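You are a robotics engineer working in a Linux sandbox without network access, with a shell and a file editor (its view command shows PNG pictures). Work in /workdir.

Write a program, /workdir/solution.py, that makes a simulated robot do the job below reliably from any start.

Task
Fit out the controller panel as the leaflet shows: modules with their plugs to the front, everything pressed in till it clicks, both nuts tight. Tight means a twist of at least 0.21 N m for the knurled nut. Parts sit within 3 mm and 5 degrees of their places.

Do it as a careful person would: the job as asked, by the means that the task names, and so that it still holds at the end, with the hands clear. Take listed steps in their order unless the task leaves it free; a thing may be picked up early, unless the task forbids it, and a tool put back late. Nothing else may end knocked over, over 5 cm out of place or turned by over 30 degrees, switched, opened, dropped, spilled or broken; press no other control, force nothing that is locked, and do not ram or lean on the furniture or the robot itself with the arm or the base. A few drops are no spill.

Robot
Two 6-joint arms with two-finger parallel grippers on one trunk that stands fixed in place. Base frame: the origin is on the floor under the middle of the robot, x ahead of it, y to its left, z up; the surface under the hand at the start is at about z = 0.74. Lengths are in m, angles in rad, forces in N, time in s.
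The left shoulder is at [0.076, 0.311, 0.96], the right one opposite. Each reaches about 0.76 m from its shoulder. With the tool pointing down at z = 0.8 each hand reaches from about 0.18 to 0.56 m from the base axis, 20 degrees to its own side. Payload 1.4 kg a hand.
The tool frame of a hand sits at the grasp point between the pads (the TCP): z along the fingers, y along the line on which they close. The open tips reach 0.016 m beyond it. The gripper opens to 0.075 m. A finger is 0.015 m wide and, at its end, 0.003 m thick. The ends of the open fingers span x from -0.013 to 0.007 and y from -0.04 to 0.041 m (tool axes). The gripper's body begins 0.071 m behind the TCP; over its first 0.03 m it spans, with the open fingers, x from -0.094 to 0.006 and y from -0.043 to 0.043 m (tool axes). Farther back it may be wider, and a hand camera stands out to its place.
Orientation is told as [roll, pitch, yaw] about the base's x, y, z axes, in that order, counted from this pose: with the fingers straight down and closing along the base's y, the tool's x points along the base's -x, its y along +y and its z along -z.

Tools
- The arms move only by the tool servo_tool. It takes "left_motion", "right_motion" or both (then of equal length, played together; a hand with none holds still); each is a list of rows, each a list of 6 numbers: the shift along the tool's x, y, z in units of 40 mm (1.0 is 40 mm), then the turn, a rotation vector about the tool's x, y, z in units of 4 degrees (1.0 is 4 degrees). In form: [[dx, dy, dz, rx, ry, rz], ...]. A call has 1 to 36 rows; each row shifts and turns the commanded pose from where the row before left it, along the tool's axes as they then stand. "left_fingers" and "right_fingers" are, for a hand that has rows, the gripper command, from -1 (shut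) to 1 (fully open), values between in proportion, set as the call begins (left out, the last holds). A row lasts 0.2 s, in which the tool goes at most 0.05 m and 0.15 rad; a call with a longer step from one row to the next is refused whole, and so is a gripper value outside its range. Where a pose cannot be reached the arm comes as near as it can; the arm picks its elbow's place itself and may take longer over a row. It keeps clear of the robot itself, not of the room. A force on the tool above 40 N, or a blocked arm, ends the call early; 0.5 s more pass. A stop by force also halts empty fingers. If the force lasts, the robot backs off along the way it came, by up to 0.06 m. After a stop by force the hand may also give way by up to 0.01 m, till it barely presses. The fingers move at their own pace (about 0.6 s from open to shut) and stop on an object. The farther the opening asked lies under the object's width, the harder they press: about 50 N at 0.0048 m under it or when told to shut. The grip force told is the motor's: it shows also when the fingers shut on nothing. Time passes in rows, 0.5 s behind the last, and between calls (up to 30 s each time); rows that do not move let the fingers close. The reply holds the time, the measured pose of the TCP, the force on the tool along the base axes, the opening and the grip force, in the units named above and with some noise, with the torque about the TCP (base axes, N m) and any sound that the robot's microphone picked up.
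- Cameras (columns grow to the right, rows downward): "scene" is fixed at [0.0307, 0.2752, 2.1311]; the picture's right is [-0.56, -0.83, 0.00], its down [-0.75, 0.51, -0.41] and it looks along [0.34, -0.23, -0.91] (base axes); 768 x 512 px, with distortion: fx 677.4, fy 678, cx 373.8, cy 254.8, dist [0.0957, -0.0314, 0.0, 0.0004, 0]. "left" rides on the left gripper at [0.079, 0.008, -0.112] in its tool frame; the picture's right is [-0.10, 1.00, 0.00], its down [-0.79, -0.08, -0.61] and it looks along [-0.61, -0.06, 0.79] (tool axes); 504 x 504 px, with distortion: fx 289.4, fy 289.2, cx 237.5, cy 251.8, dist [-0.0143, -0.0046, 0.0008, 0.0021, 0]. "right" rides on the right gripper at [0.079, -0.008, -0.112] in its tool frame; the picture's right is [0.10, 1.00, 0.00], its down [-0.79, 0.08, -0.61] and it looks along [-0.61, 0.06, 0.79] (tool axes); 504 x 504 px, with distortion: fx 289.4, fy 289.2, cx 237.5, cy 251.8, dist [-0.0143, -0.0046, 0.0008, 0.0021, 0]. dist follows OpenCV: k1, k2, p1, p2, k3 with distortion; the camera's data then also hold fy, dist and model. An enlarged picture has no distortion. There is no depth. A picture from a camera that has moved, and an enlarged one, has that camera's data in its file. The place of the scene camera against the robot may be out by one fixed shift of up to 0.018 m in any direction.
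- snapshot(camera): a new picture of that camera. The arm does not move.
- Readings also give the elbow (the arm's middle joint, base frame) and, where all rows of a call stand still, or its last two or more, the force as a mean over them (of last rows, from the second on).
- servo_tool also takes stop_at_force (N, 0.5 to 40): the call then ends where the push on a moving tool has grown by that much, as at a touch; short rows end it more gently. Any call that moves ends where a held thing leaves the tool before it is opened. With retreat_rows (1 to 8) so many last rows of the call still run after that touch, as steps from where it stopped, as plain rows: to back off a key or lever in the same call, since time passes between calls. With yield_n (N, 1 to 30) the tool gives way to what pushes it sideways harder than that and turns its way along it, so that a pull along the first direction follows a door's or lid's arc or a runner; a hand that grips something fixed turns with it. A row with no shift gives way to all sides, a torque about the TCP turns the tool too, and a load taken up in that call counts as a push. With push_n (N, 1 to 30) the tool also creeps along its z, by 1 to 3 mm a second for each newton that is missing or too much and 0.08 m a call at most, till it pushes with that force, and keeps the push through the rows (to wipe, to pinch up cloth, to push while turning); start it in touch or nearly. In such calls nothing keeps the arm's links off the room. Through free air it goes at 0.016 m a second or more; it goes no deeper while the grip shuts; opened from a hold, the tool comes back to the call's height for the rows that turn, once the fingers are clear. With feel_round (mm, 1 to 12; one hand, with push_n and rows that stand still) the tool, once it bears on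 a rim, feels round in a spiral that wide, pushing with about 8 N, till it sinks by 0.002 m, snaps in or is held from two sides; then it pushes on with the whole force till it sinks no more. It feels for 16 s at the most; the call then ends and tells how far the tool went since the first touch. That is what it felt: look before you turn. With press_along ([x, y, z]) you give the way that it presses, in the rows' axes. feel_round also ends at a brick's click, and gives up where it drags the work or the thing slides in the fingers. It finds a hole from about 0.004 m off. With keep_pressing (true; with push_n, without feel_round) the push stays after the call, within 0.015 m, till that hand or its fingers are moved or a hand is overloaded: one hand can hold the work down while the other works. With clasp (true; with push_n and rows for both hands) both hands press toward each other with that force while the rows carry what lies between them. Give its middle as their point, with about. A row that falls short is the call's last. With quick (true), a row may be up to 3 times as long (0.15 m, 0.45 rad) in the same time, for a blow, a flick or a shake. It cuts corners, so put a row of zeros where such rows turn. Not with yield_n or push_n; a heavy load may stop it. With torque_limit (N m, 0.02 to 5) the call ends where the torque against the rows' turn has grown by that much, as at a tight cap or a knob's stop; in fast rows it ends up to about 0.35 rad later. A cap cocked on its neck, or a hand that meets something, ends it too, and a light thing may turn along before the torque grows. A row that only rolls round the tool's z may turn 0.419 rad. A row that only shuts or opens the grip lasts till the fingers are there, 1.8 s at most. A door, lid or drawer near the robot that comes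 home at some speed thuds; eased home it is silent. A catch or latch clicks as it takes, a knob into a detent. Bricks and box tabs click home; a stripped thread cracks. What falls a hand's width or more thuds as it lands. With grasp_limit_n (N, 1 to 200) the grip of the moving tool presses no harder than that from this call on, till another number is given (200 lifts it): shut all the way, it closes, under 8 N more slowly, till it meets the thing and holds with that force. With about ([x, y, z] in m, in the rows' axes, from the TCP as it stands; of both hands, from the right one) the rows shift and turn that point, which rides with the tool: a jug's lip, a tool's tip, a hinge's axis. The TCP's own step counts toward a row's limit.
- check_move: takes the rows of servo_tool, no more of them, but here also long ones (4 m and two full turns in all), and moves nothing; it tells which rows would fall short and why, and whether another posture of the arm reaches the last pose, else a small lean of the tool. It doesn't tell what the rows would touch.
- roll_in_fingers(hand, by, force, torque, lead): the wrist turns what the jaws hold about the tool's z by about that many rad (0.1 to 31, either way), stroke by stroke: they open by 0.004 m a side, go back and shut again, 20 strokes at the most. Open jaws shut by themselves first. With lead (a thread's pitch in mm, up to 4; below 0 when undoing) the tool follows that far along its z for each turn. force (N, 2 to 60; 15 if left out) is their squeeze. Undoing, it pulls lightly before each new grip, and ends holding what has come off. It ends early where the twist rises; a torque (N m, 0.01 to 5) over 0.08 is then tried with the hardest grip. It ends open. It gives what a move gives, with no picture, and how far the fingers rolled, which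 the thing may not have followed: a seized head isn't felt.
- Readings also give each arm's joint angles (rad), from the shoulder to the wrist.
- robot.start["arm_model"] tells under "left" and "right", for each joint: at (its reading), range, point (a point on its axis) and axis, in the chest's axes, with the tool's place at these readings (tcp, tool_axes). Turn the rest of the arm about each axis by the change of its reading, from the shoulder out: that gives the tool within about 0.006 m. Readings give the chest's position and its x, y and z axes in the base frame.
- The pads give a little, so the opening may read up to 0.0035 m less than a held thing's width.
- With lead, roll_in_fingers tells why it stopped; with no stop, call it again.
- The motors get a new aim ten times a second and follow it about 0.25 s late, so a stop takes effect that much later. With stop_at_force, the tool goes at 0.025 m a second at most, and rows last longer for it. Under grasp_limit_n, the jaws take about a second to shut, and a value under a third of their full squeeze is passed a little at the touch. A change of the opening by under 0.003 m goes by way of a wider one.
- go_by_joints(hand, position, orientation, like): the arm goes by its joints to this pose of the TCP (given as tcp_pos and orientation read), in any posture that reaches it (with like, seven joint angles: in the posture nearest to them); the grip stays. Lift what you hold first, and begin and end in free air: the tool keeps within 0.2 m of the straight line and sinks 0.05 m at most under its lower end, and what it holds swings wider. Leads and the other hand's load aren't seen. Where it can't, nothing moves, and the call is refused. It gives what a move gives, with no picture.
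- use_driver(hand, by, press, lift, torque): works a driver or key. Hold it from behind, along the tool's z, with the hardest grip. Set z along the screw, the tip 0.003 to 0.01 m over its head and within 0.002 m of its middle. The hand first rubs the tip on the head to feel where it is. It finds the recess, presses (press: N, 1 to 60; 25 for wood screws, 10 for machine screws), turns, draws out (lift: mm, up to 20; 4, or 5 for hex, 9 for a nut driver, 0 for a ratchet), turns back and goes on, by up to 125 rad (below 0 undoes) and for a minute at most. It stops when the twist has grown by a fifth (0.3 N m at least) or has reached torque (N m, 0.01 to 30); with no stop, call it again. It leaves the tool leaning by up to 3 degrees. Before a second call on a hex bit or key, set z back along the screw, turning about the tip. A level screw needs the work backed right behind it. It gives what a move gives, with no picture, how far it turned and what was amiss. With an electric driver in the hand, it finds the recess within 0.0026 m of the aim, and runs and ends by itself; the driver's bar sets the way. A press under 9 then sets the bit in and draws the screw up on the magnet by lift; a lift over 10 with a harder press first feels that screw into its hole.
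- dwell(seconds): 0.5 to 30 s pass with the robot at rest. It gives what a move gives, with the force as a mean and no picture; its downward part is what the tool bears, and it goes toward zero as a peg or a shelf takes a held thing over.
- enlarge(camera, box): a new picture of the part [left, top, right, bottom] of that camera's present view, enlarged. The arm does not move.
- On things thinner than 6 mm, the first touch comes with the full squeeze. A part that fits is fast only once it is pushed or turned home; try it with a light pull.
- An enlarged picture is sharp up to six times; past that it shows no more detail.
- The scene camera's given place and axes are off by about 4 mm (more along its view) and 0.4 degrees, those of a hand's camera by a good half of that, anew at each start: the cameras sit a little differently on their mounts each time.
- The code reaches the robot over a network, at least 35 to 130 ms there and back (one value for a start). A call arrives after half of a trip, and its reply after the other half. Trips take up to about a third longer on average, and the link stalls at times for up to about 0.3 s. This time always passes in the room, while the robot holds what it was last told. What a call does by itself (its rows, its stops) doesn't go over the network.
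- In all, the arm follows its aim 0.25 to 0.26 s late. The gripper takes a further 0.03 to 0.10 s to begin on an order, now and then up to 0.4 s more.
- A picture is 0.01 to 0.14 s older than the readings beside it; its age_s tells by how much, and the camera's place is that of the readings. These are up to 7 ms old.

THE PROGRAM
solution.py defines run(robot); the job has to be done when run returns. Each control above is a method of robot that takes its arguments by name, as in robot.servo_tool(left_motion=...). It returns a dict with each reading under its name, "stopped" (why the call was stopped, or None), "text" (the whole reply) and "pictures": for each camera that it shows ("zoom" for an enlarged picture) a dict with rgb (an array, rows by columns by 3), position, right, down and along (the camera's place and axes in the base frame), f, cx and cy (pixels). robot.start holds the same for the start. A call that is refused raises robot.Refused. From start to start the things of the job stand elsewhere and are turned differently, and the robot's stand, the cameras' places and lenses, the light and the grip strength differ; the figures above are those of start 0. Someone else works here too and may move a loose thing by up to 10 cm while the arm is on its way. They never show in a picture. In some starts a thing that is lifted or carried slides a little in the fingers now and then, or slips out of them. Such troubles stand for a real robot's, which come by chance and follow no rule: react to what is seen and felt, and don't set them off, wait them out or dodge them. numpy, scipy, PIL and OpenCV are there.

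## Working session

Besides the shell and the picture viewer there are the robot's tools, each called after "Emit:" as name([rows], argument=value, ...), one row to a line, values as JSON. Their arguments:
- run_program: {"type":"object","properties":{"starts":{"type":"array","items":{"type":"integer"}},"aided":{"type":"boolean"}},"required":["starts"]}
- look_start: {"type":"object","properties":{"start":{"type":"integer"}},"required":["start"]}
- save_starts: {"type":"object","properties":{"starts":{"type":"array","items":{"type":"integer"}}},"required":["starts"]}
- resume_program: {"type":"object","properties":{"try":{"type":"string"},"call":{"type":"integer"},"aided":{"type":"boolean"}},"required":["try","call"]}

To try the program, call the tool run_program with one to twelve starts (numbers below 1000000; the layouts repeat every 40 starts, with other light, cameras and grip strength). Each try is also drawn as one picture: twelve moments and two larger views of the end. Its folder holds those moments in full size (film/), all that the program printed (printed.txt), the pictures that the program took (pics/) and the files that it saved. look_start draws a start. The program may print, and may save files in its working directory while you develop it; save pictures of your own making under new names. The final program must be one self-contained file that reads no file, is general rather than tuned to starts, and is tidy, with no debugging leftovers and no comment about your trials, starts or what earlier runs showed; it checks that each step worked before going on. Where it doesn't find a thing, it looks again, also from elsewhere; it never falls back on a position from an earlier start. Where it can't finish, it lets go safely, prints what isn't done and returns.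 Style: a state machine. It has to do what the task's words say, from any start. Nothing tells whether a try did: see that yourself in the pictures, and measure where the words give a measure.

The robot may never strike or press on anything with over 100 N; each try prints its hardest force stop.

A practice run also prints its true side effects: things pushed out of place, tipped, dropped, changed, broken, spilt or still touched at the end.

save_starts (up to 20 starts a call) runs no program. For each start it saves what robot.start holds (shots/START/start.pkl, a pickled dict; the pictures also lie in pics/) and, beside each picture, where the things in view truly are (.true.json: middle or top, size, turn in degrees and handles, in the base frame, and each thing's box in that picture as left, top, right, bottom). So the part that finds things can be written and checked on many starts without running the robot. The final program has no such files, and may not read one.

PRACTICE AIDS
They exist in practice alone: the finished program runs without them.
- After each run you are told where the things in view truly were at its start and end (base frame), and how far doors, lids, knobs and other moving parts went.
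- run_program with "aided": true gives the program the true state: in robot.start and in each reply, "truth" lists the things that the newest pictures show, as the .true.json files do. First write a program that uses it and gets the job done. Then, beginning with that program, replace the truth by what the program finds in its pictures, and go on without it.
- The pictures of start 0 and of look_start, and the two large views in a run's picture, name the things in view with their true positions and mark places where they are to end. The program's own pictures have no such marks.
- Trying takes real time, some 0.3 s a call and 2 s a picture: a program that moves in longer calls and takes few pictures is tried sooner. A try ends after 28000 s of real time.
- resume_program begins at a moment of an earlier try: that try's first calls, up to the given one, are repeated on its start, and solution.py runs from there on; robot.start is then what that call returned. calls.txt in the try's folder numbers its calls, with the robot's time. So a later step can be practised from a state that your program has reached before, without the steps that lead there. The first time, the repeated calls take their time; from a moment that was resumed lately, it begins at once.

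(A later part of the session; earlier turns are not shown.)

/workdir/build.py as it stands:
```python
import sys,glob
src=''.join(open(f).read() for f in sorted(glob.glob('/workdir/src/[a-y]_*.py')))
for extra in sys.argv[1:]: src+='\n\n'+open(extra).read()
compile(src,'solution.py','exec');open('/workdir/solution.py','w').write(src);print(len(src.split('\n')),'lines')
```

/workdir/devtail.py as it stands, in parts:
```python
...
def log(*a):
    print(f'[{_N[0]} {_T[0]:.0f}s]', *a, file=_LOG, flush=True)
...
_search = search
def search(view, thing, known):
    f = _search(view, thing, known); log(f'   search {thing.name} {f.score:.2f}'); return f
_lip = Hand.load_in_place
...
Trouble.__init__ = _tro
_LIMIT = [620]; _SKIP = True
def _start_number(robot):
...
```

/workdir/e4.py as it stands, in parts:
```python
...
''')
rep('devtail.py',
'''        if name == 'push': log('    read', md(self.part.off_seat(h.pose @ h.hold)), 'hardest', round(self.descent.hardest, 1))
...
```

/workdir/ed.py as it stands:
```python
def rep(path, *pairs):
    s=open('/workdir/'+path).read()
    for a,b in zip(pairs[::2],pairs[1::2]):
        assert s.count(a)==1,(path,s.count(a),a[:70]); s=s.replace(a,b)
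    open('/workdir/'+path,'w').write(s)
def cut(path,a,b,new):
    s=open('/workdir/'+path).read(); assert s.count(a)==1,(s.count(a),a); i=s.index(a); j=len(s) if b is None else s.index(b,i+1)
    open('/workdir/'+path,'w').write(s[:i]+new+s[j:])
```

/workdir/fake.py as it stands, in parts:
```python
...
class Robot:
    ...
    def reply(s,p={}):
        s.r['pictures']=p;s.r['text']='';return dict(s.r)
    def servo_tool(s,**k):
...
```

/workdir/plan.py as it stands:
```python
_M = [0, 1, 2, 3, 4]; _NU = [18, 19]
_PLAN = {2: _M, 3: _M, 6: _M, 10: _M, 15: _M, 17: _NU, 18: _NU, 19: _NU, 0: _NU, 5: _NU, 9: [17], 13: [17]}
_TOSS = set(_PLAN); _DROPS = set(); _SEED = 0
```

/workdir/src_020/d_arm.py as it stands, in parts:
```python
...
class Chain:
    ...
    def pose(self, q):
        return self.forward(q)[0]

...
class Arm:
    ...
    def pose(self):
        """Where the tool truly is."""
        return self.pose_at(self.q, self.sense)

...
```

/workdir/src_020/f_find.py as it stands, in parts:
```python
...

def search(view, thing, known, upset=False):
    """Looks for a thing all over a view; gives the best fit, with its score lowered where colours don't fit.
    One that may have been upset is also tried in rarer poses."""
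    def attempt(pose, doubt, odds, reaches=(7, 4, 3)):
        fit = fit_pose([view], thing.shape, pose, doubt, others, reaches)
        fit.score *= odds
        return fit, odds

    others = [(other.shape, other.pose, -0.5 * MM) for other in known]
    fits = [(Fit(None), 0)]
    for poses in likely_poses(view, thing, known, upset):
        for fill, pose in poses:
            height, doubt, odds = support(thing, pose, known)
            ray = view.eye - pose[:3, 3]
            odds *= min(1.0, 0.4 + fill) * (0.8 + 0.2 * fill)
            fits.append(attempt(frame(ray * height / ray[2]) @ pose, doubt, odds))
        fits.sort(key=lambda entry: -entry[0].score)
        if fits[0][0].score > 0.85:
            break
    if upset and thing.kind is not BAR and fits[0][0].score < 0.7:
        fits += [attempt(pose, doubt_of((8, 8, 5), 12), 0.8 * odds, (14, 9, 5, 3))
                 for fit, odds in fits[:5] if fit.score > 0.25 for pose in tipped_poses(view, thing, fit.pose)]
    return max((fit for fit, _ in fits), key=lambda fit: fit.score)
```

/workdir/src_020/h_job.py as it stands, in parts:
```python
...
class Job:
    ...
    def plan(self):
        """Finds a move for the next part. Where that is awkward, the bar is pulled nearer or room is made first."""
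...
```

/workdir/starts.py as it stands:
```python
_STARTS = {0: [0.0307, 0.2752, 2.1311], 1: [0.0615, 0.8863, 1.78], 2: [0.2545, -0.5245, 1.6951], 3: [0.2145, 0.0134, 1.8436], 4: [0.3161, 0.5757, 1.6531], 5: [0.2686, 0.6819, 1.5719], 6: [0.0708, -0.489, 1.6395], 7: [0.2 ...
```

Emit:
run_program(starts=[0,2,3,5,6,9,10,13,15,17,18,19])

```text
start 0: the program ran to its end; ended at 7 s after 12 calls; force stops 0; side effects: none; picture: runs/020_start0/film.png
truly, at the start (base frame, m): hold-down bar middle [0.667, -0.255, 0.754], turned -88.0 degrees; power module middle [0.552, 0.254, 0.772], turned -73.0 degrees; processor module middle [0.749, 0.301, 0.772], turned -110.0 degrees; safety module middle [0.672, 0.421, 0.772], turned -97.0 degrees; input module middle [0.653, 0.296, 0.772], turned -75.0 degrees; output module middle [0.612, 0.355, 0.772], turned -103.0 degrees; terminal plug middle [0.48, 0.363, 0.754], turned -90.0 degrees; terminal plug middle [0.48, 0.287, 0.754], turned -90.0 degrees; terminal plug middle [0.48, 0.401, 0.754], turned -90.0 degrees; terminal plug middle [0.48, 0.325, 0.754], turned -90.0 degrees; terminal plug middle [0.48, 0.249, 0.754], turned -90.0 degrees; plug-in relay middle [0.459, -0.154, 0.76], turned -67.0 degrees; plug-in relay middle [0.382, -0.127, 0.76], turned -108.0 degrees; plug-in relay middle [0.455, -0.246, 0.76], turned -84.0 degrees; plug-in relay middle [0.4, -0.228, 0.76], turned -112.0 degrees; blade fuse middle [0.565, -0.225, 0.759], turned -90.0 degrees
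truly, at the end (base frame, m): hold-down bar middle [0.667, -0.255, 0.754], turned -88.0 degrees; power module middle [0.552, 0.254, 0.772], turned -73.0 degrees; processor module middle [0.749, 0.301, 0.772], turned -110.0 degrees; safety module middle [0.672, 0.421, 0.772], turned -97.0 degrees; input module middle [0.653, 0.296, 0.772], turned -75.0 degrees; output module middle [0.612, 0.355, 0.772], turned -103.0 degrees; terminal plug middle [0.48, 0.363, 0.754], turned -90.0 degrees; terminal plug middle [0.48, 0.287, 0.754], turned -90.0 degrees; terminal plug middle [0.48, 0.401, 0.754], turned -90.0 degrees; terminal plug middle [0.48, 0.325, 0.754], turned -90.0 degrees; terminal plug middle [0.48, 0.249, 0.754], turned -90.0 degrees; plug-in relay middle [0.459, -0.154, 0.76], turned -67.0 degrees; plug-in relay middle [0.382, -0.127, 0.76], turned -108.0 degrees; plug-in relay middle [0.455, -0.246, 0.76], turned -84.0 degrees; plug-in relay middle [0.4, -0.228, 0.76], turned -112.0 degrees; blade fuse middle [0.565, -0.225, 0.759], turned -90.0 degrees
~~~~~~~~~~~^^
  File "solution.py", line 2009, in run
    state = state()
  File "solution.py", line 2738, in state
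    t = _time.process_time(); nxt = inner(self); h = self.hand
                                    ~~~~~^^^^^^
  File "solution.py", line 2090, in survey
    self.search_for(things, view, doubt_of((2.5, 2.5, 0.3), (0.3, 0.3, 2)))
    ~~~~~~~~~~~~~~~^^^^^^^^^^^^^^^^^^^^^^^^^^^^^^^^^^^^^^^^^^^^^^^^^^^^^^^^
  File "solution.py", line 2041, in search_for
    fit = search(view, thing, known, thing.name in self.handled)
TypeError: search() takes 3 positional arguments but 4 were given

start 2: the program ran to its end; ended at 6 s after 9 calls; force stops 0; side effects: none; picture: runs/020_start2/film.png
truly, at the start (base frame, m): hold-down bar middle [0.669, -0.234, 0.754], turned -87.0 degrees; power module middle [0.577, 0.242, 0.772], turned -72.0 degrees; processor module middle [0.744, 0.321, 0.772], turned -55.0 degrees; safety module middle [0.582, 0.425, 0.772], turned -124.0 degrees; input module middle [0.653, 0.306, 0.772], turned -99.0 degrees; output module middle [0.566, 0.333, 0.772], turned -100.0 degrees; terminal plug middle [0.48, 0.363, 0.754], turned -90.0 degrees; terminal plug middle [0.48, 0.287, 0.754], turned -90.0 degrees; terminal plug middle [0.48, 0.401, 0.754], turned -90.0 degrees; terminal plug middle [0.48, 0.325, 0.754], turned -90.0 degrees; terminal plug middle [0.48, 0.249, 0.754], turned -90.0 degrees; plug-in relay middle [0.386, -0.144, 0.76], turned -97.0 degrees; plug-in relay middle [0.498, -0.247, 0.76], turned -85.0 degrees; plug-in relay middle [0.486, -0.295, 0.76], turned -64.0 degrees; plug-in relay middle [0.371, -0.24, 0.76], turned -54.0 degrees; blade fuse middle [0.565, -0.225, 0.759], turned -90.0 degrees
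truly, at the end (base frame, m): hold-down bar middle [0.669, -0.234, 0.754], turned -87.0 degrees; power module middle [0.577, 0.242, 0.772], turned -72.0 degrees; processor module middle [0.744, 0.321, 0.772], turned -55.0 degrees; safety module middle [0.582, 0.425, 0.772], turned -124.0 degrees; input module middle [0.653, 0.306, 0.772], turned -99.0 degrees; output module middle [0.566, 0.333, 0.772], turned -100.0 degrees; terminal plug middle [0.48, 0.363, 0.754], turned -90.0 degrees; terminal plug middle [0.48, 0.287, 0.754], turned -90.0 degrees; terminal plug middle [0.48, 0.401, 0.754], turned -90.0 degrees; terminal plug middle [0.48, 0.325, 0.754], turned -90.0 degrees; terminal plug middle [0.48, 0.249, 0.754], turned -90.0 degrees; plug-in relay middle [0.386, -0.144, 0.76], turned -97.0 degrees; plug-in relay middle [0.498, -0.247, 0.76], turned -85.0 degrees; plug-in relay middle [0.486, -0.295, 0.76], turned -64.0 degrees; plug-in relay middle [0.371, -0.24, 0.76], turned -54.0 degrees; blade fuse middle [0.565, -0.225, 0.759], turned -90.0 degrees
~~~~~~~~~~~^^
  File "solution.py", line 2009, in run
    state = state()
  File "solution.py", line 2738, in state
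    t = _time.process_time(); nxt = inner(self); h = self.hand
                                    ~~~~~^^^^^^
  File "solution.py", line 2090, in survey
    self.search_for(things, view, doubt_of((2.5, 2.5, 0.3), (0.3, 0.3, 2)))
    ~~~~~~~~~~~~~~~^^^^^^^^^^^^^^^^^^^^^^^^^^^^^^^^^^^^^^^^^^^^^^^^^^^^^^^^
  File "solution.py", line 2041, in search_for
    fit = search(view, thing, known, thing.name in self.handled)
TypeError: search() takes 3 positional arguments but 4 were given

start 3: the program ran to its end; ended at 6 s after 9 calls; force stops 0; side effects: none; picture: runs/020_start3/film.png
truly, at the start (base frame, m): hold-down bar middle [0.678, -0.272, 0.754], turned -79.0 degrees; power module middle [0.587, 0.26, 0.772], turned -81.0 degrees; processor module middle [0.763, 0.285, 0.772], turned -108.0 degrees; safety module middle [0.645, 0.348, 0.772], turned -90.0 degrees; input module middle [0.679, 0.294, 0.772], turned -73.0 degrees; output module middle [0.558, 0.344, 0.772], turned -89.0 degrees; terminal plug middle [0.48, 0.363, 0.754], turned -90.0 degrees; terminal plug middle [0.48, 0.287, 0.754], turned -90.0 degrees; terminal plug middle [0.48, 0.401, 0.754], turned -90.0 degrees; terminal plug middle [0.48, 0.325, 0.754], turned -90.0 degrees; terminal plug middle [0.48, 0.249, 0.754], turned -90.0 degrees; plug-in relay middle [0.447, -0.119, 0.76], turned -132.0 degrees; plug-in relay middle [0.414, -0.23, 0.76], turned -100.0 degrees; plug-in relay middle [0.493, -0.257, 0.76], turned -119.0 degrees; plug-in relay middle [0.491, -0.367, 0.76], turned -49.0 degrees; blade fuse middle [0.565, -0.225, 0.759], turned -90.0 degrees
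truly, at the end (base frame, m): hold-down bar middle [0.678, -0.272, 0.754], turned -79.0 degrees; power module middle [0.587, 0.26, 0.772], turned -81.0 degrees; processor module middle [0.763, 0.285, 0.772], turned -108.0 degrees; safety module middle [0.645, 0.348, 0.772], turned -90.0 degrees; input module middle [0.679, 0.294, 0.772], turned -73.0 degrees; output module middle [0.558, 0.344, 0.772], turned -89.0 degrees; terminal plug middle [0.48, 0.363, 0.754], turned -90.0 degrees; terminal plug middle [0.48, 0.287, 0.754], turned -90.0 degrees; terminal plug middle [0.48, 0.401, 0.754], turned -90.0 degrees; terminal plug middle [0.48, 0.325, 0.754], turned -90.0 degrees; terminal plug middle [0.48, 0.249, 0.754], turned -90.0 degrees; plug-in relay middle [0.447, -0.119, 0.76], turned -132.0 degrees; plug-in relay middle [0.414, -0.23, 0.76], turned -100.0 degrees; plug-in relay middle [0.493, -0.257, 0.76], turned -119.0 degrees; plug-in relay middle [0.491, -0.367, 0.76], turned -49.0 degrees; blade fuse middle [0.565, -0.225, 0.759], turned -90.0 degrees
~~~~~~~~~~~^^
  File "solution.py", line 2009, in run
    state = state()
  File "solution.py", line 2738, in state
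    t = _time.process_time(); nxt = inner(self); h = self.hand
                                    ~~~~~^^^^^^
  File "solution.py", line 2090, in survey
    self.search_for(things, view, doubt_of((2.5, 2.5, 0.3), (0.3, 0.3, 2)))
    ~~~~~~~~~~~~~~~^^^^^^^^^^^^^^^^^^^^^^^^^^^^^^^^^^^^^^^^^^^^^^^^^^^^^^^^
  File "solution.py", line 2041, in search_for
    fit = search(view, thing, known, thing.name in self.handled)
TypeError: search() takes 3 positional arguments but 4 were given

start 5: the program ran to its end; ended at 7 s after 9 calls; force stops 0; side effects: none; picture: runs/020_start5/film.png
truly, at the start (base frame, m): hold-down bar middle [0.667, -0.255, 0.754], turned -87.0 degrees; power module middle [0.557, 0.247, 0.772], turned -106.0 degrees; processor module middle [0.659, 0.318, 0.772], turned -86.0 degrees; safety module middle [0.579, 0.42, 0.772], turned -51.0 degrees; input module middle [0.648, 0.234, 0.772], turned -93.0 degrees; output module middle [0.563, 0.31, 0.772], turned -98.0 degrees; terminal plug middle [0.48, 0.363, 0.754], turned -90.0 degrees; terminal plug middle [0.48, 0.287, 0.754], turned -90.0 degrees; terminal plug middle [0.48, 0.401, 0.754], turned -90.0 degrees; terminal plug middle [0.48, 0.325, 0.754], turned -90.0 degrees; terminal plug middle [0.48, 0.249, 0.754], turned -90.0 degrees; plug-in relay middle [0.455, -0.176, 0.76], turned -74.0 degrees; plug-in relay middle [0.418, -0.13, 0.76], turned -104.0 degrees; plug-in relay middle [0.44, -0.264, 0.76], turned -86.0 degrees; plug-in relay middle [0.393, -0.215, 0.76], turned -89.0 degrees; blade fuse middle [0.565, -0.225, 0.759], turned -90.0 degrees
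truly, at the end (base frame, m): hold-down bar middle [0.667, -0.255, 0.754], turned -87.0 degrees; power module middle [0.557, 0.247, 0.772], turned -106.0 degrees; processor module middle [0.659, 0.318, 0.772], turned -86.0 degrees; safety module middle [0.579, 0.42, 0.772], turned -51.0 degrees; input module middle [0.648, 0.234, 0.772], turned -93.0 degrees; output module middle [0.563, 0.31, 0.772], turned -98.0 degrees; terminal plug middle [0.48, 0.363, 0.754], turned -90.0 degrees; terminal plug middle [0.48, 0.287, 0.754], turned -90.0 degrees; terminal plug middle [0.48, 0.401, 0.754], turned -90.0 degrees; terminal plug middle [0.48, 0.325, 0.754], turned -90.0 degrees; terminal plug middle [0.48, 0.249, 0.754], turned -90.0 degrees; plug-in relay middle [0.455, -0.176, 0.76], turned -74.0 degrees; plug-in relay middle [0.418, -0.13, 0.76], turned -104.0 degrees; plug-in relay middle [0.44, -0.264, 0.76], turned -86.0 degrees; plug-in relay middle [0.393, -0.215, 0.76], turned -89.0 degrees; blade fuse middle [0.565, -0.225, 0.759], turned -90.0 degrees
~~~~~~~~~~~^^
  File "solution.py", line 2009, in run
    state = state()
  File "solution.py", line 2738, in state
    t = _time.process_time(); nxt = inner(self); h = self.hand
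                                    ~~~~~^^^^^^
  File "solution.py", line 2090, in survey
    self.search_for(things, view, doubt_of((2.5, 2.5, 0.3), (0.3, 0.3, 2)))
    ~~~~~~~~~~~~~~~^^^^^^^^^^^^^^^^^^^^^^^^^^^^^^^^^^^^^^^^^^^^^^^^^^^^^^^^
  File "solution.py", line 2041, in search_for
    fit = search(view, thing, known, thing.name in self.handled)
TypeError: search() takes 3 positional arguments but 4 were given

start 6: the program ran to its end; ended at 7 s after 7 calls; force stops 0; side effects: none; picture: runs/020_start6/film.png
truly, at the start (base frame, m): hold-down bar middle [0.643, -0.232, 0.754], turned -91.0 degrees; power module middle [0.559, 0.252, 0.772], turned -83.0 degrees; processor module middle [0.68, 0.372, 0.772], turned -87.0 degrees; safety module middle [0.574, 0.392, 0.772], turned -82.0 degrees; input module middle [0.687, 0.291, 0.772], turned -82.0 degrees; output module middle [0.586, 0.326, 0.772], turned -79.0 degrees; terminal plug middle [0.48, 0.363, 0.754], turned -90.0 degrees; terminal plug middle [0.48, 0.287, 0.754], turned -90.0 degrees; terminal plug middle [0.48, 0.401, 0.754], turned -90.0 degrees; terminal plug middle [0.48, 0.325, 0.754], turned -90.0 degrees; terminal plug middle [0.48, 0.249, 0.754], turned -90.0 degrees; plug-in relay middle [0.367, -0.109, 0.76], turned -88.0 degrees; plug-in relay middle [0.517, -0.166, 0.76], turned -79.0 degrees; plug-in relay middle [0.479, -0.241, 0.76], turned -89.0 degrees; plug-in relay middle [0.473, -0.347, 0.76], turned -92.0 degrees; blade fuse middle [0.565, -0.225, 0.759], turned -90.0 degrees
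truly, at the end (base frame, m): hold-down bar middle [0.643, -0.232, 0.754], turned -91.0 degrees; power module middle [0.559, 0.252, 0.772], turned -83.0 degrees; processor module middle [0.68, 0.372, 0.772], turned -87.0 degrees; safety module middle [0.574, 0.392, 0.772], turned -82.0 degrees; input module middle [0.687, 0.291, 0.772], turned -82.0 degrees; output module middle [0.586, 0.326, 0.772], turned -79.0 degrees; terminal plug middle [0.48, 0.363, 0.754], turned -90.0 degrees; terminal plug middle [0.48, 0.287, 0.754], turned -90.0 degrees; terminal plug middle [0.48, 0.401, 0.754], turned -90.0 degrees; terminal plug middle [0.48, 0.325, 0.754], turned -90.0 degrees; terminal plug middle [0.48, 0.249, 0.754], turned -90.0 degrees; plug-in relay middle [0.367, -0.109, 0.76], turned -88.0 degrees; plug-in relay middle [0.517, -0.166, 0.76], turned -79.0 degrees; plug-in relay middle [0.479, -0.241, 0.76], turned -89.0 degrees; plug-in relay middle [0.473, -0.347, 0.76], turned -92.0 degrees; blade fuse middle [0.565, -0.225, 0.759], turned -90.0 degrees
~~~~~~~~~~~^^
  File "solution.py", line 2009, in run
    state = state()
  File "solution.py", line 2738, in state
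    t = _time.process_time(); nxt = inner(self); h = self.hand
                                    ~~~~~^^^^^^
  File "solution.py", line 2090, in survey
    self.search_for(things, view, doubt_of((2.5, 2.5, 0.3), (0.3, 0.3, 2)))
    ~~~~~~~~~~~~~~~^^^^^^^^^^^^^^^^^^^^^^^^^^^^^^^^^^^^^^^^^^^^^^^^^^^^^^^^
  File "solution.py", line 2041, in search_for
    fit = search(view, thing, known, thing.name in self.handled)
TypeError: search() takes 3 positional arguments but 4 were given

start 9: the program ran to its end; ended at 7 s after 12 calls; force stops 0; side effects: none; picture: runs/020_start9/film.png
truly, at the start (base frame, m): hold-down bar middle [0.663, -0.273, 0.754], turned -94.0 degrees; power module middle [0.581, 0.237, 0.772], turned -83.0 degrees; processor module middle [0.784, 0.317, 0.772], turned -116.0 degrees; safety module middle [0.644, 0.416, 0.772], turned -47.0 degrees; input module middle [0.745, 0.241, 0.772], turned -117.0 degrees; output module middle [0.561, 0.343, 0.772], turned -101.0 degrees; terminal plug middle [0.48, 0.363, 0.754], turned -90.0 degrees; terminal plug middle [0.48, 0.287, 0.754], turned -90.0 degrees; terminal plug middle [0.48, 0.401, 0.754], turned -90.0 degrees; terminal plug middle [0.48, 0.325, 0.754], turned -90.0 degrees; terminal plug middle [0.48, 0.249, 0.754], turned -90.0 degrees; plug-in relay middle [0.436, -0.117, 0.76], turned -108.0 degrees; plug-in relay middle [0.507, -0.221, 0.76], turned -70.0 degrees; plug-in relay middle [0.441, -0.302, 0.76], turned -83.0 degrees; plug-in relay middle [0.589, -0.386, 0.76], turned -113.0 degrees; blade fuse middle [0.565, -0.225, 0.759], turned -90.0 degrees
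truly, at the end (base frame, m): hold-down bar middle [0.663, -0.273, 0.754], turned -94.0 degrees; power module middle [0.581, 0.237, 0.772], turned -83.0 degrees; processor module middle [0.784, 0.317, 0.772], turned -116.0 degrees; safety module middle [0.644, 0.416, 0.772], turned -47.0 degrees; input module middle [0.745, 0.241, 0.772], turned -117.0 degrees; output module middle [0.561, 0.343, 0.772], turned -101.0 degrees; terminal plug middle [0.48, 0.363, 0.754], turned -90.0 degrees; terminal plug middle [0.48, 0.287, 0.754], turned -90.0 degrees; terminal plug middle [0.48, 0.401, 0.754], turned -90.0 degrees; terminal plug middle [0.48, 0.325, 0.754], turned -90.0 degrees; terminal plug middle [0.48, 0.249, 0.754], turned -90.0 degrees; plug-in relay middle [0.436, -0.117, 0.76], turned -108.0 degrees; plug-in relay middle [0.507, -0.221, 0.76], turned -70.0 degrees; plug-in relay middle [0.441, -0.302, 0.76], turned -83.0 degrees; plug-in relay middle [0.589, -0.386, 0.76], turned -113.0 degrees; blade fuse middle [0.565, -0.225, 0.759], turned -90.0 degrees
~~~~~~~~~~~^^
  File "solution.py", line 2009, in run
    state = state()
  File "solution.py", line 2738, in state
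    t = _time.process_time(); nxt = inner(self); h = self.hand
                                    ~~~~~^^^^^^
  File "solution.py", line 2090, in survey
    self.search_for(things, view, doubt_of((2.5, 2.5, 0.3), (0.3, 0.3, 2)))
    ~~~~~~~~~~~~~~~^^^^^^^^^^^^^^^^^^^^^^^^^^^^^^^^^^^^^^^^^^^^^^^^^^^^^^^^
  File "solution.py", line 2041, in search_for
    fit = search(view, thing, known, thing.name in self.handled)
TypeError: search() takes 3 positional arguments but 4 were given

start 10: the program ran to its end; ended at 6 s after 9 calls; force stops 0; side effects: none; picture: runs/020_start10/film.png
truly, at the start (base frame, m): hold-down bar middle [0.697, -0.254, 0.749], turned -83.0 degrees; power module middle [0.55, 0.241, 0.772], turned -108.0 degrees; processor module middle [0.69, 0.374, 0.772], turned -77.0 degrees; safety module middle [0.564, 0.387, 0.772], turned -82.0 degrees; input module middle [0.69, 0.257, 0.772], turned -69.0 degrees; output module middle [0.539, 0.323, 0.772], turned -111.0 degrees; terminal plug middle [0.48, 0.363, 0.754], turned -90.0 degrees; terminal plug middle [0.48, 0.287, 0.754], turned -90.0 degrees; terminal plug middle [0.48, 0.401, 0.754], turned -90.0 degrees; terminal plug middle [0.48, 0.325, 0.754], turned -90.0 degrees; terminal plug middle [0.48, 0.249, 0.754], turned -90.0 degrees; plug-in relay middle [0.427, -0.157, 0.76], turned -90.0 degrees; plug-in relay middle [0.387, -0.112, 0.76], turned -77.0 degrees; plug-in relay middle [0.413, -0.295, 0.76], turned -79.0 degrees; plug-in relay middle [0.46, -0.331, 0.76], turned -96.0 degrees; blade fuse middle [0.565, -0.225, 0.759], turned -90.0 degrees
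truly, at the end (base frame, m): hold-down bar middle [0.697, -0.254, 0.749], turned -83.0 degrees; power module middle [0.55, 0.241, 0.772], turned -108.0 degrees; processor module middle [0.69, 0.374, 0.772], turned -77.0 degrees; safety module middle [0.564, 0.387, 0.772], turned -82.0 degrees; input module middle [0.69, 0.257, 0.772], turned -69.0 degrees; output module middle [0.539, 0.323, 0.772], turned -111.0 degrees; terminal plug middle [0.48, 0.363, 0.754], turned -90.0 degrees; terminal plug middle [0.48, 0.287, 0.754], turned -90.0 degrees; terminal plug middle [0.48, 0.401, 0.754], turned -90.0 degrees; terminal plug middle [0.48, 0.325, 0.754], turned -90.0 degrees; terminal plug middle [0.48, 0.249, 0.754], turned -90.0 degrees; plug-in relay middle [0.427, -0.157, 0.76], turned -90.0 degrees; plug-in relay middle [0.387, -0.112, 0.76], turned -77.0 degrees; plug-in relay middle [0.413, -0.295, 0.76], turned -79.0 degrees; plug-in relay middle [0.46, -0.331, 0.76], turned -96.0 degrees; blade fuse middle [0.565, -0.225, 0.759], turned -90.0 degrees
~~~~~~~~~~~^^
  File "solution.py", line 2009, in run
    state = state()
  File "solution.py", line 2738, in state
    t = _time.process_time(); nxt = inner(self); h = self.hand
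                                    ~~~~~^^^^^^
  File "solution.py", line 2090, in survey
    self.search_for(things, view, doubt_of((2.5, 2.5, 0.3), (0.3, 0.3, 2)))
    ~~~~~~~~~~~~~~~^^^^^^^^^^^^^^^^^^^^^^^^^^^^^^^^^^^^^^^^^^^^^^^^^^^^^^^^
  File "solution.py", line 2041, in search_for
    fit = search(view, thing, known, thing.name in self.handled)
TypeError: search() takes 3 positional arguments but 4 were given

start 13: the program ran to its end; ended at 6 s after 12 calls; force stops 0; side effects: none; picture: runs/020_start13/film.png
truly, at the start (base frame, m): hold-down bar middle [0.667, -0.271, 0.754], turned -87.0 degrees; power module middle [0.564, 0.254, 0.772], turned -110.0 degrees; processor module middle [0.668, 0.356, 0.772], turned -76.0 degrees; safety module middle [0.571, 0.382, 0.772], turned -120.0 degrees; input module middle [0.69, 0.268, 0.772], turned -104.0 degrees; output module middle [0.569, 0.317, 0.772], turned -93.0 degrees; terminal plug middle [0.48, 0.363, 0.754], turned -90.0 degrees; terminal plug middle [0.48, 0.287, 0.754], turned -90.0 degrees; terminal plug middle [0.48, 0.401, 0.754], turned -90.0 degrees; terminal plug middle [0.48, 0.325, 0.754], turned -90.0 degrees; terminal plug middle [0.48, 0.249, 0.754], turned -90.0 degrees; plug-in relay middle [0.5, -0.176, 0.76], turned -60.0 degrees; plug-in relay middle [0.491, -0.223, 0.76], turned -104.0 degrees; plug-in relay middle [0.427, -0.269, 0.76], turned -99.0 degrees; plug-in relay middle [0.525, -0.314, 0.76], turned -50.0 degrees; blade fuse middle [0.565, -0.225, 0.759], turned -90.0 degrees
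truly, at the end (base frame, m): hold-down bar middle [0.667, -0.271, 0.754], turned -87.0 degrees; power module middle [0.564, 0.254, 0.772], turned -110.0 degrees; processor module middle [0.668, 0.356, 0.772], turned -76.0 degrees; safety module middle [0.571, 0.382, 0.772], turned -120.0 degrees; input module middle [0.69, 0.268, 0.772], turned -104.0 degrees; output module middle [0.569, 0.317, 0.772], turned -93.0 degrees; terminal plug middle [0.48, 0.363, 0.754], turned -90.0 degrees; terminal plug middle [0.48, 0.287, 0.754], turned -90.0 degrees; terminal plug middle [0.48, 0.401, 0.754], turned -90.0 degrees; terminal plug middle [0.48, 0.325, 0.754], turned -90.0 degrees; terminal plug middle [0.48, 0.249, 0.754], turned -90.0 degrees; plug-in relay middle [0.5, -0.176, 0.76], turned -60.0 degrees; plug-in relay middle [0.491, -0.223, 0.76], turned -104.0 degrees; plug-in relay middle [0.427, -0.269, 0.76], turned -99.0 degrees; plug-in relay middle [0.525, -0.314, 0.76], turned -50.0 degrees; blade fuse middle [0.565, -0.225, 0.759], turned -90.0 degrees
~~~~~~~~~~~^^
  File "solution.py", line 2009, in run
    state = state()
  File "solution.py", line 2738, in state
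    t = _time.process_time(); nxt = inner(self); h = self.hand
                                    ~~~~~^^^^^^
  File "solution.py", line 2090, in survey
    self.search_for(things, view, doubt_of((2.5, 2.5, 0.3), (0.3, 0.3, 2)))
    ~~~~~~~~~~~~~~~^^^^^^^^^^^^^^^^^^^^^^^^^^^^^^^^^^^^^^^^^^^^^^^^^^^^^^^^
  File "solution.py", line 2041, in search_for
    fit = search(view, thing, known, thing.name in self.handled)
TypeError: search() takes 3 positional arguments but 4 were given

start 15: the program ran to its end; ended at 6 s after 12 calls; force stops 0; side effects: none; picture: runs/020_start15/film.png
truly, at the start (base frame, m): hold-down bar middle [0.66, -0.249, 0.754], turned -90.0 degrees; power module middle [0.56, 0.255, 0.772], turned -76.0 degrees; processor module middle [0.649, 0.323, 0.772], turned -113.0 degrees; safety module middle [0.636, 0.406, 0.772], turned -112.0 degrees; input module middle [0.66, 0.249, 0.772], turned -99.0 degrees; output module middle [0.564, 0.331, 0.772], turned -99.0 degrees; terminal plug middle [0.48, 0.363, 0.754], turned -90.0 degrees; terminal plug middle [0.48, 0.287, 0.754], turned -90.0 degrees; terminal plug middle [0.48, 0.401, 0.754], turned -90.0 degrees; terminal plug middle [0.48, 0.325, 0.754], turned -90.0 degrees; terminal plug middle [0.48, 0.249, 0.754], turned -90.0 degrees; plug-in relay middle [0.433, -0.129, 0.76], turned -69.0 degrees; plug-in relay middle [0.378, -0.213, 0.76], turned -65.0 degrees; plug-in relay middle [0.485, -0.221, 0.76], turned -105.0 degrees; plug-in relay middle [0.62, -0.376, 0.76], turned -46.0 degrees; blade fuse middle [0.565, -0.225, 0.759], turned -90.0 degrees
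truly, at the end (base frame, m): hold-down bar middle [0.66, -0.249, 0.754], turned -90.0 degrees; power module middle [0.56, 0.255, 0.772], turned -76.0 degrees; processor module middle [0.649, 0.323, 0.772], turned -113.0 degrees; safety module middle [0.636, 0.406, 0.772], turned -112.0 degrees; input module middle [0.66, 0.249, 0.772], turned -99.0 degrees; output module middle [0.564, 0.331, 0.772], turned -99.0 degrees; terminal plug middle [0.48, 0.363, 0.754], turned -90.0 degrees; terminal plug middle [0.48, 0.287, 0.754], turned -90.0 degrees; terminal plug middle [0.48, 0.401, 0.754], turned -90.0 degrees; terminal plug middle [0.48, 0.325, 0.754], turned -90.0 degrees; terminal plug middle [0.48, 0.249, 0.754], turned -90.0 degrees; plug-in relay middle [0.433, -0.129, 0.76], turned -69.0 degrees; plug-in relay middle [0.378, -0.213, 0.76], turned -65.0 degrees; plug-in relay middle [0.485, -0.221, 0.76], turned -105.0 degrees; plug-in relay middle [0.62, -0.376, 0.76], turned -46.0 degrees; blade fuse middle [0.565, -0.225, 0.759], turned -90.0 degrees
~~~~~~~~~~~^^
  File "solution.py", line 2009, in run
    state = state()
  File "solution.py", line 2738, in state
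    t = _time.process_time(); nxt = inner(self); h = self.hand
                                    ~~~~~^^^^^^
  File "solution.py", line 2090, in survey
    self.search_for(things, view, doubt_of((2.5, 2.5, 0.3), (0.3, 0.3, 2)))
    ~~~~~~~~~~~~~~~^^^^^^^^^^^^^^^^^^^^^^^^^^^^^^^^^^^^^^^^^^^^^^^^^^^^^^^^
  File "solution.py", line 2041, in search_for
    fit = search(view, thing, known, thing.name in self.handled)
TypeError: search() takes 3 positional arguments but 4 were given

start 17: the program ran to its end; ended at 6 s after 9 calls; force stops 0; side effects: none; picture: runs/020_start17/film.png
truly, at the start (base frame, m): hold-down bar middle [0.692, -0.277, 0.749], turned -101.0 degrees; power module middle [0.574, 0.262, 0.772], turned -84.0 degrees; processor module middle [0.658, 0.337, 0.772], turned -91.0 degrees; safety module middle [0.668, 0.404, 0.772], turned -114.0 degrees; input module middle [0.654, 0.287, 0.772], turned -97.0 degrees; output module middle [0.546, 0.331, 0.772], turned -79.0 degrees; terminal plug middle [0.48, 0.363, 0.754], turned -90.0 degrees; terminal plug middle [0.48, 0.287, 0.754], turned -90.0 degrees; terminal plug middle [0.48, 0.401, 0.754], turned -90.0 degrees; terminal plug middle [0.48, 0.325, 0.754], turned -90.0 degrees; terminal plug middle [0.48, 0.249, 0.754], turned -90.0 degrees; plug-in relay middle [0.426, -0.102, 0.76], turned -68.0 degrees; plug-in relay middle [0.481, -0.234, 0.76], turned -66.0 degrees; plug-in relay middle [0.449, -0.172, 0.76], turned -53.0 degrees; plug-in relay middle [0.353, -0.233, 0.76], turned -49.0 degrees; blade fuse middle [0.565, -0.225, 0.759], turned -90.0 degrees
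truly, at the end (base frame, m): hold-down bar middle [0.692, -0.277, 0.749], turned -101.0 degrees; power module middle [0.574, 0.262, 0.772], turned -84.0 degrees; processor module middle [0.658, 0.337, 0.772], turned -91.0 degrees; safety module middle [0.668, 0.404, 0.772], turned -114.0 degrees; input module middle [0.654, 0.287, 0.772], turned -97.0 degrees; output module middle [0.546, 0.331, 0.772], turned -79.0 degrees; terminal plug middle [0.48, 0.363, 0.754], turned -90.0 degrees; terminal plug middle [0.48, 0.287, 0.754], turned -90.0 degrees; terminal plug middle [0.48, 0.401, 0.754], turned -90.0 degrees; terminal plug middle [0.48, 0.325, 0.754], turned -90.0 degrees; terminal plug middle [0.48, 0.249, 0.754], turned -90.0 degrees; plug-in relay middle [0.426, -0.102, 0.76], turned -68.0 degrees; plug-in relay middle [0.481, -0.234, 0.76], turned -66.0 degrees; plug-in relay middle [0.449, -0.172, 0.76], turned -53.0 degrees; plug-in relay middle [0.353, -0.233, 0.76], turned -49.0 degrees; blade fuse middle [0.565, -0.225, 0.759], turned -90.0 degrees
~~~~~~~~~~~^^
  File "solution.py", line 2009, in run
    state = state()
  File "solution.py", line 2738, in state
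    t = _time.process_time(); nxt = inner(self); h = self.hand
                                    ~~~~~^^^^^^
  File "solution.py", line 2090, in survey
    self.search_for(things, view, doubt_of((2.5, 2.5, 0.3), (0.3, 0.3, 2)))
    ~~~~~~~~~~~~~~~^^^^^^^^^^^^^^^^^^^^^^^^^^^^^^^^^^^^^^^^^^^^^^^^^^^^^^^^
  File "solution.py", line 2041, in search_for
    fit = search(view, thing, known, thing.name in self.handled)
TypeError: search() takes 3 positional arguments but 4 were given

start 18: the program ran to its end; ended at 7 s after 12 calls; force stops 0; side effects: none; picture: runs/020_start18/film.png
truly, at the start (base frame, m): hold-down bar middle [0.712, -0.25, 0.744], turned -99.0 degrees; power module middle [0.556, 0.237, 0.772], turned -98.0 degrees; processor module middle [0.669, 0.319, 0.772], turned -90.0 degrees; safety module middle [0.573, 0.404, 0.772], turned -116.0 degrees; input module middle [0.638, 0.242, 0.772], turned -95.0 degrees; output module middle [0.589, 0.345, 0.772], turned -88.0 degrees; terminal plug middle [0.48, 0.363, 0.754], turned -90.0 degrees; terminal plug middle [0.48, 0.287, 0.754], turned -90.0 degrees; terminal plug middle [0.48, 0.401, 0.754], turned -90.0 degrees; terminal plug middle [0.48, 0.325, 0.754], turned -90.0 degrees; terminal plug middle [0.48, 0.249, 0.754], turned -90.0 degrees; plug-in relay middle [0.446, -0.067, 0.76], turned -87.0 degrees; plug-in relay middle [0.476, -0.165, 0.76], turned -60.0 degrees; plug-in relay middle [0.415, -0.234, 0.76], turned -80.0 degrees; plug-in relay middle [0.5, -0.334, 0.76], turned -98.0 degrees; blade fuse middle [0.565, -0.225, 0.759], turned -90.0 degrees
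truly, at the end (base frame, m): hold-down bar middle [0.712, -0.25, 0.744], turned -99.0 degrees; power module middle [0.556, 0.237, 0.772], turned -98.0 degrees; processor module middle [0.669, 0.319, 0.772], turned -90.0 degrees; safety module middle [0.573, 0.404, 0.772], turned -116.0 degrees; input module middle [0.638, 0.242, 0.772], turned -95.0 degrees; output module middle [0.589, 0.345, 0.772], turned -88.0 degrees; terminal plug middle [0.48, 0.363, 0.754], turned -90.0 degrees; terminal plug middle [0.48, 0.287, 0.754], turned -90.0 degrees; terminal plug middle [0.48, 0.401, 0.754], turned -90.0 degrees; terminal plug middle [0.48, 0.325, 0.754], turned -90.0 degrees; terminal plug middle [0.48, 0.249, 0.754], turned -90.0 degrees; plug-in relay middle [0.446, -0.067, 0.76], turned -87.0 degrees; plug-in relay middle [0.476, -0.165, 0.76], turned -60.0 degrees; plug-in relay middle [0.415, -0.234, 0.76], turned -80.0 degrees; plug-in relay middle [0.5, -0.334, 0.76], turned -98.0 degrees; blade fuse middle [0.565, -0.225, 0.759], turned -90.0 degrees
~~~~~~~~~~~^^
  File "solution.py", line 2009, in run
    state = state()
  File "solution.py", line 2738, in state
    t = _time.process_time(); nxt = inner(self); h = self.hand
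                                    ~~~~~^^^^^^
  File "solution.py", line 2090, in survey
    self.search_for(things, view, doubt_of((2.5, 2.5, 0.3), (0.3, 0.3, 2)))
    ~~~~~~~~~~~~~~~^^^^^^^^^^^^^^^^^^^^^^^^^^^^^^^^^^^^^^^^^^^^^^^^^^^^^^^^
  File "solution.py", line 2041, in search_for
    fit = search(view, thing, known, thing.name in self.handled)
TypeError: search() takes 3 positional arguments but 4 were given

start 19: the program ran to its end; ended at 7 s after 12 calls; force stops 0; side effects: none; picture: runs/020_start19/film.png
truly, at the start (base frame, m): hold-down bar middle [0.708, -0.222, 0.744], turned -94.0 degrees; power module middle [0.551, 0.241, 0.772], turned -89.0 degrees; processor module middle [0.653, 0.38, 0.772], turned -97.0 degrees; safety module middle [0.694, 0.311, 0.772], turned -72.0 degrees; input module middle [0.657, 0.248, 0.772], turned -68.0 degrees; output module middle [0.592, 0.32, 0.772], turned -92.0 degrees; terminal plug middle [0.48, 0.363, 0.754], turned -90.0 degrees; terminal plug middle [0.48, 0.287, 0.754], turned -90.0 degrees; terminal plug middle [0.48, 0.401, 0.754], turned -90.0 degrees; terminal plug middle [0.48, 0.325, 0.754], turned -90.0 degrees; terminal plug middle [0.48, 0.249, 0.754], turned -90.0 degrees; plug-in relay middle [0.353, -0.053, 0.76], turned -97.0 degrees; plug-in relay middle [0.465, -0.209, 0.76], turned -131.0 degrees; plug-in relay middle [0.408, -0.284, 0.76], turned -109.0 degrees; plug-in relay middle [0.396, -0.332, 0.76], turned -84.0 degrees; blade fuse middle [0.565, -0.225, 0.759], turned -90.0 degrees
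truly, at the end (base frame, m): hold-down bar middle [0.708, -0.222, 0.744], turned -94.0 degrees; power module middle [0.551, 0.241, 0.772], turned -89.0 degrees; processor module middle [0.653, 0.38, 0.772], turned -97.0 degrees; safety module middle [0.694, 0.311, 0.772], turned -72.0 degrees; input module middle [0.657, 0.248, 0.772], turned -68.0 degrees; output module middle [0.592, 0.32, 0.772], turned -92.0 degrees; terminal plug middle [0.48, 0.363, 0.754], turned -90.0 degrees; terminal plug middle [0.48, 0.287, 0.754], turned -90.0 degrees; terminal plug middle [0.48, 0.401, 0.754], turned -90.0 degrees; terminal plug middle [0.48, 0.325, 0.754], turned -90.0 degrees; terminal plug middle [0.48, 0.249, 0.754], turned -90.0 degrees; plug-in relay middle [0.353, -0.053, 0.76], turned -97.0 degrees; plug-in relay middle [0.465, -0.209, 0.76], turned -131.0 degrees; plug-in relay middle [0.408, -0.284, 0.76], turned -109.0 degrees; plug-in relay middle [0.396, -0.332, 0.76], turned -84.0 degrees; blade fuse middle [0.565, -0.225, 0.759], turned -90.0 degrees
~~~~~~~~~~~^^
  File "solution.py", line 2009, in run
    state = state()
  File "solution.py", line 2738, in state
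    t = _time.process_time(); nxt = inner(self); h = self.hand
                                    ~~~~~^^^^^^
  File "solution.py", line 2090, in survey
    self.search_for(things, view, doubt_of((2.5, 2.5, 0.3), (0.3, 0.3, 2)))
    ~~~~~~~~~~~~~~~^^^^^^^^^^^^^^^^^^^^^^^^^^^^^^^^^^^^^^^^^^^^^^^^^^^^^^^^
  File "solution.py", line 2041, in search_for
    fit = search(view, thing, known, thing.name in self.handled)
TypeError: search() takes 3 positional arguments but 4 were given
```

```bash
cd /workdir; python - <<'EOF'
from ed import *
rep('devtail.py',"def search(view, thing, known):\n    f = _search(view, thing, known); log(f'   search {thing.name} {f.score:.2f}'); return f","def search(view, thing, known, upset=False):\n    f = _search(view, thing, known, upset); log(f'   search {thing.name} {f.score:.2f}', *([] if f.pose is None or not upset else [f.count, (f.pose[:3, 3] * 1e3).round(), 'up', (f.pose[2, :3] * 100).round()])); return f")
EOF
cp plan.py plan_toss.py; sed -i 's/^_PLAN = {/_PLAN = {1: _M, /' plan.py; python build.py starts.py plan.py devtail.py; sed -n 30,45p fake.py; timeout 280 python fake.py 2>&1 | tail -5 | cut -c1-200; grep -c . /tmp/fake/log.txt; grep "TOSS\|DROP\|Error" /tmp/fake/log.txt | head -5 | cut -c1-200; tail -3 /tmp/fake/log.txt | cut -c1-200; cp plan_toss.py plan.py; python build.py starts.py plan.py devtail.py
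```

```text
2860 lines
def ff(pictures,shape,guess,doubt,pivot,others=(),**k):
    if len(sys.argv)>1:_f(pictures,shape,guess,doubt,pivot,others,**k)
    return g['Fit'](guess,1,100,doubt*.1)
g['_find']=ff
J=[];_ji=g['Job'].__init__
def ji(s,r): _ji(s,r);J.append(s)
g['Job'].__init__=ji
Robot.enlarge=lambda s,camera,box: s.reply({'zoom':dict(d['pictures'][camera])})
_p=g['Descent'].press
def pp(s,*a,**k): _p(s,*a,**k);(s.hand.sounds.append("snap") if a[0]>10 else 0);s.hand.send(s.path[-1]+(s.path[-1]-s.path[-2])*(1 if a[0]>10 or J[0].part.kind.name=="module" else 4))
g['Descent'].press=pp
_r=g['Descent'].run
def rr(s,*a,**k): _r(s,*a,**k);s.hand.send(s.path[-1]+(s.path[-1]-s.path[-2])*(2 if J[0].part.kind.name=='nut' else 4 if J[0].part.kind.name=='bar' else 0))
g['Descent'].run=rr
g['run'](Robot());print(os.popen('tail -3 /tmp/fake/log.txt').read())
The panel is fitted out.
[566 614s] !!!! GIVING UP on brass nut
[568 617s] == choose brass nut
[568 617s] == finish brass nut

531
[566 614s] !!!! GIVING UP on brass nut
[568 617s] == choose brass nut
[568 617s] == finish brass nut
2860 lines
```

```bash
cd /workdir; sed -i 's/ 0: _NU/ 0: _M/' plan.py; python build.py starts.py plan.py devtail.py; timeout 280 python fake.py 2>&1 | tail -5 | cut -c1-200; grep "TOSS\|DROP\|Error" /tmp/fake/log.txt | head -4 | cut -c1-200; cp plan_toss.py plan.py; python build.py starts.py plan.py devtail.py
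```

```text
2860 lines
dev time limit
[419 642s]    search grey module 0.00
[419 642s]     grey module None | white module None
[419 642s]     cpu 18s

2860 lines
```

```bash
cd /workdir; grep -v "fit#" /tmp/fake/log.txt | cut -c1-150 | sed -n '1,14p;50,75p'
```

```text
[0 0s] == survey 
[12 6s]    search panel 0.75
[12 6s]    search white module 0.93
[12 6s]    search grey module 0.90
[12 6s]    search yellow module 0.88
[12 6s]    search blue module 0.75
[12 6s]    search red module 0.73
[12 6s]    search plug rack 0.54
[12 6s]    search fuse rack 0.50
[12 6s]    search tin bar 0.83
[12 6s]    search orange relay 0.63
[12 6s]    search teal relay 0.58
[12 6s]    search teal relay 0.55
[12 6s]    search orange relay 0.58
[53 52s]     cpu 6s
[53 52s] == tour grey module
[55 54s]    search grey module 0.25 83 [504. 224. 754.] up [ -0. 100.   0.]
[55 54s]    search teal relay 0.00
[55 54s]    search brass nut 0.43
[57 57s]    search grey module 0.00
[57 57s]    search teal relay 0.00
[57 57s]    search brass nut 0.16
[60 63s]    search grey module 0.10 64 [ 326. -237.  768.] up [-100.    0.    0.]
[60 63s]    search teal relay 0.45
[60 63s]    search brass nut 0.45
[63 69s]    search grey module 0.00
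[63 69s]    search teal relay 0.00
[63 69s]    search brass nut 0.00
[66 76s]    search grey module 0.00
[66 76s]    search teal relay 0.26
[66 76s]    search brass nut 0.00
[69 83s]    search grey module 0.00
[69 83s]    search teal relay 0.00
[69 83s]    search brass nut 0.00
[72 91s]    search grey module 0.16 62 [275. -15. 768.] up [-100.   -0.   -0.]
[72 91s]    search teal relay 0.40
[72 91s]    search brass nut 0.34
[75 99s]    search grey module 0.22 107 [ 255. -210.  754.] up [  0. 100.  -0.]
[75 99s]    search teal relay 0.00
[75 99s]    search brass nut 0.44
```

```bash
cd /workdir; grep -v "fit#\|search" /tmp/fake/log.txt | cut -c1-170 | sed -n '1,24p'; grep -c Traceback /tmp/fake/log.txt
```

```text
[0 0s] == survey 
[12 6s]     panel [565.  26. 740.   0.   0.  -0.] | plug rack [473. 323. 740.   0.  -0. 180.] | fuse rack [ 409.  549.  740.   -0.   -0. -144.] | rest [ 650. -238.  740. 
[12 6s]     cpu 21s
[12 6s] == calibrate 
[29 27s]     errors ('l', array([-0.,  0., -0., -0., -0.,  0.]), array([ 0., -0., -0.])) ('r', array([ 0.,  0., -0.,  0., -0.,  0.]), array([0., 0., 0.]))
[29 27s] == tour 
[29 27s]     teal relay None | brass nut None
[29 27s] == choose 
[29 27s] == plan grey module
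[29 27s]     grey module left lean 35 from 17 to -0 tip [ 0.  0. 44.] skew 0 seat dz 0 cost 0.4
[29 27s] == approach grey module
[33 37s] == pick grey module
[40 46s] == look_around grey module
[42 49s]     grey module None | teal relay None | brass nut None
[42 49s] == find grey module
[53 52s]     grey module None | teal relay None | brass nut None
[53 52s]     cpu 6s
[53 52s] == tour grey module
[84 118s]     grey module None
[84 118s]     cpu 13s
[84 118s] == choose grey module
[84 118s] == find grey module
[95 120s]     grey module [741. 296. 740.  -0.   0. -20.]
[95 120s]     cpu 6s
0
```

```bash
cd /workdir; sed -i "s/s.r\['pictures'\]=p;/s.r['left_finger_force']=s.r['right_finger_force']=50;s.r['pictures']=p;/" fake.py; sed -i 's/ 0: _NU/ 0: _M/' plan.py; sed -i 's/^_LIMIT = \[620\]/_LIMIT = [130]/' devtail.py; python build.py starts.py plan.py devtail.py; timeout 280 python fake.py 2>&1 | tail -5 | cut -c1-200; grep "TOSS\|DROP\|Error" /tmp/fake/log.txt | head -4 | cut -c1-200; cp plan_toss.py plan.py;  sed -i 's/^_LIMIT = \[130\]/_LIMIT = [620]/' devtail.py; python build.py starts.py plan.py devtail.py
```

```text
2860 lines
[39 43s]     grey module left lean 35 to -0 tip [-0.  0. 44.] skew 0 seat dz 0 cost 0.0
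[39 43s]     TOSS-OK grey module {'survey': 1, 'calibrate': 1, 'tour': 1, 'choose': 1, 'plan': 1, 'approach': 1, 'pick': 1, 'carry': 1}
[41 48s]     DROP grey module [464.3 491.1 831.4   0.3  -3.3  12.3] tilt 3

[39 43s]     TOSS-OK grey module {'survey': 1, 'calibrate': 1, 'tour': 1, 'choose': 1, 'plan': 1, 'approach': 1, 'pick': 1, 'carry': 1}
[41 48s]     DROP grey module [464.3 491.1 831.4   0.3  -3.3  12.3] tilt 3
2860 lines
```

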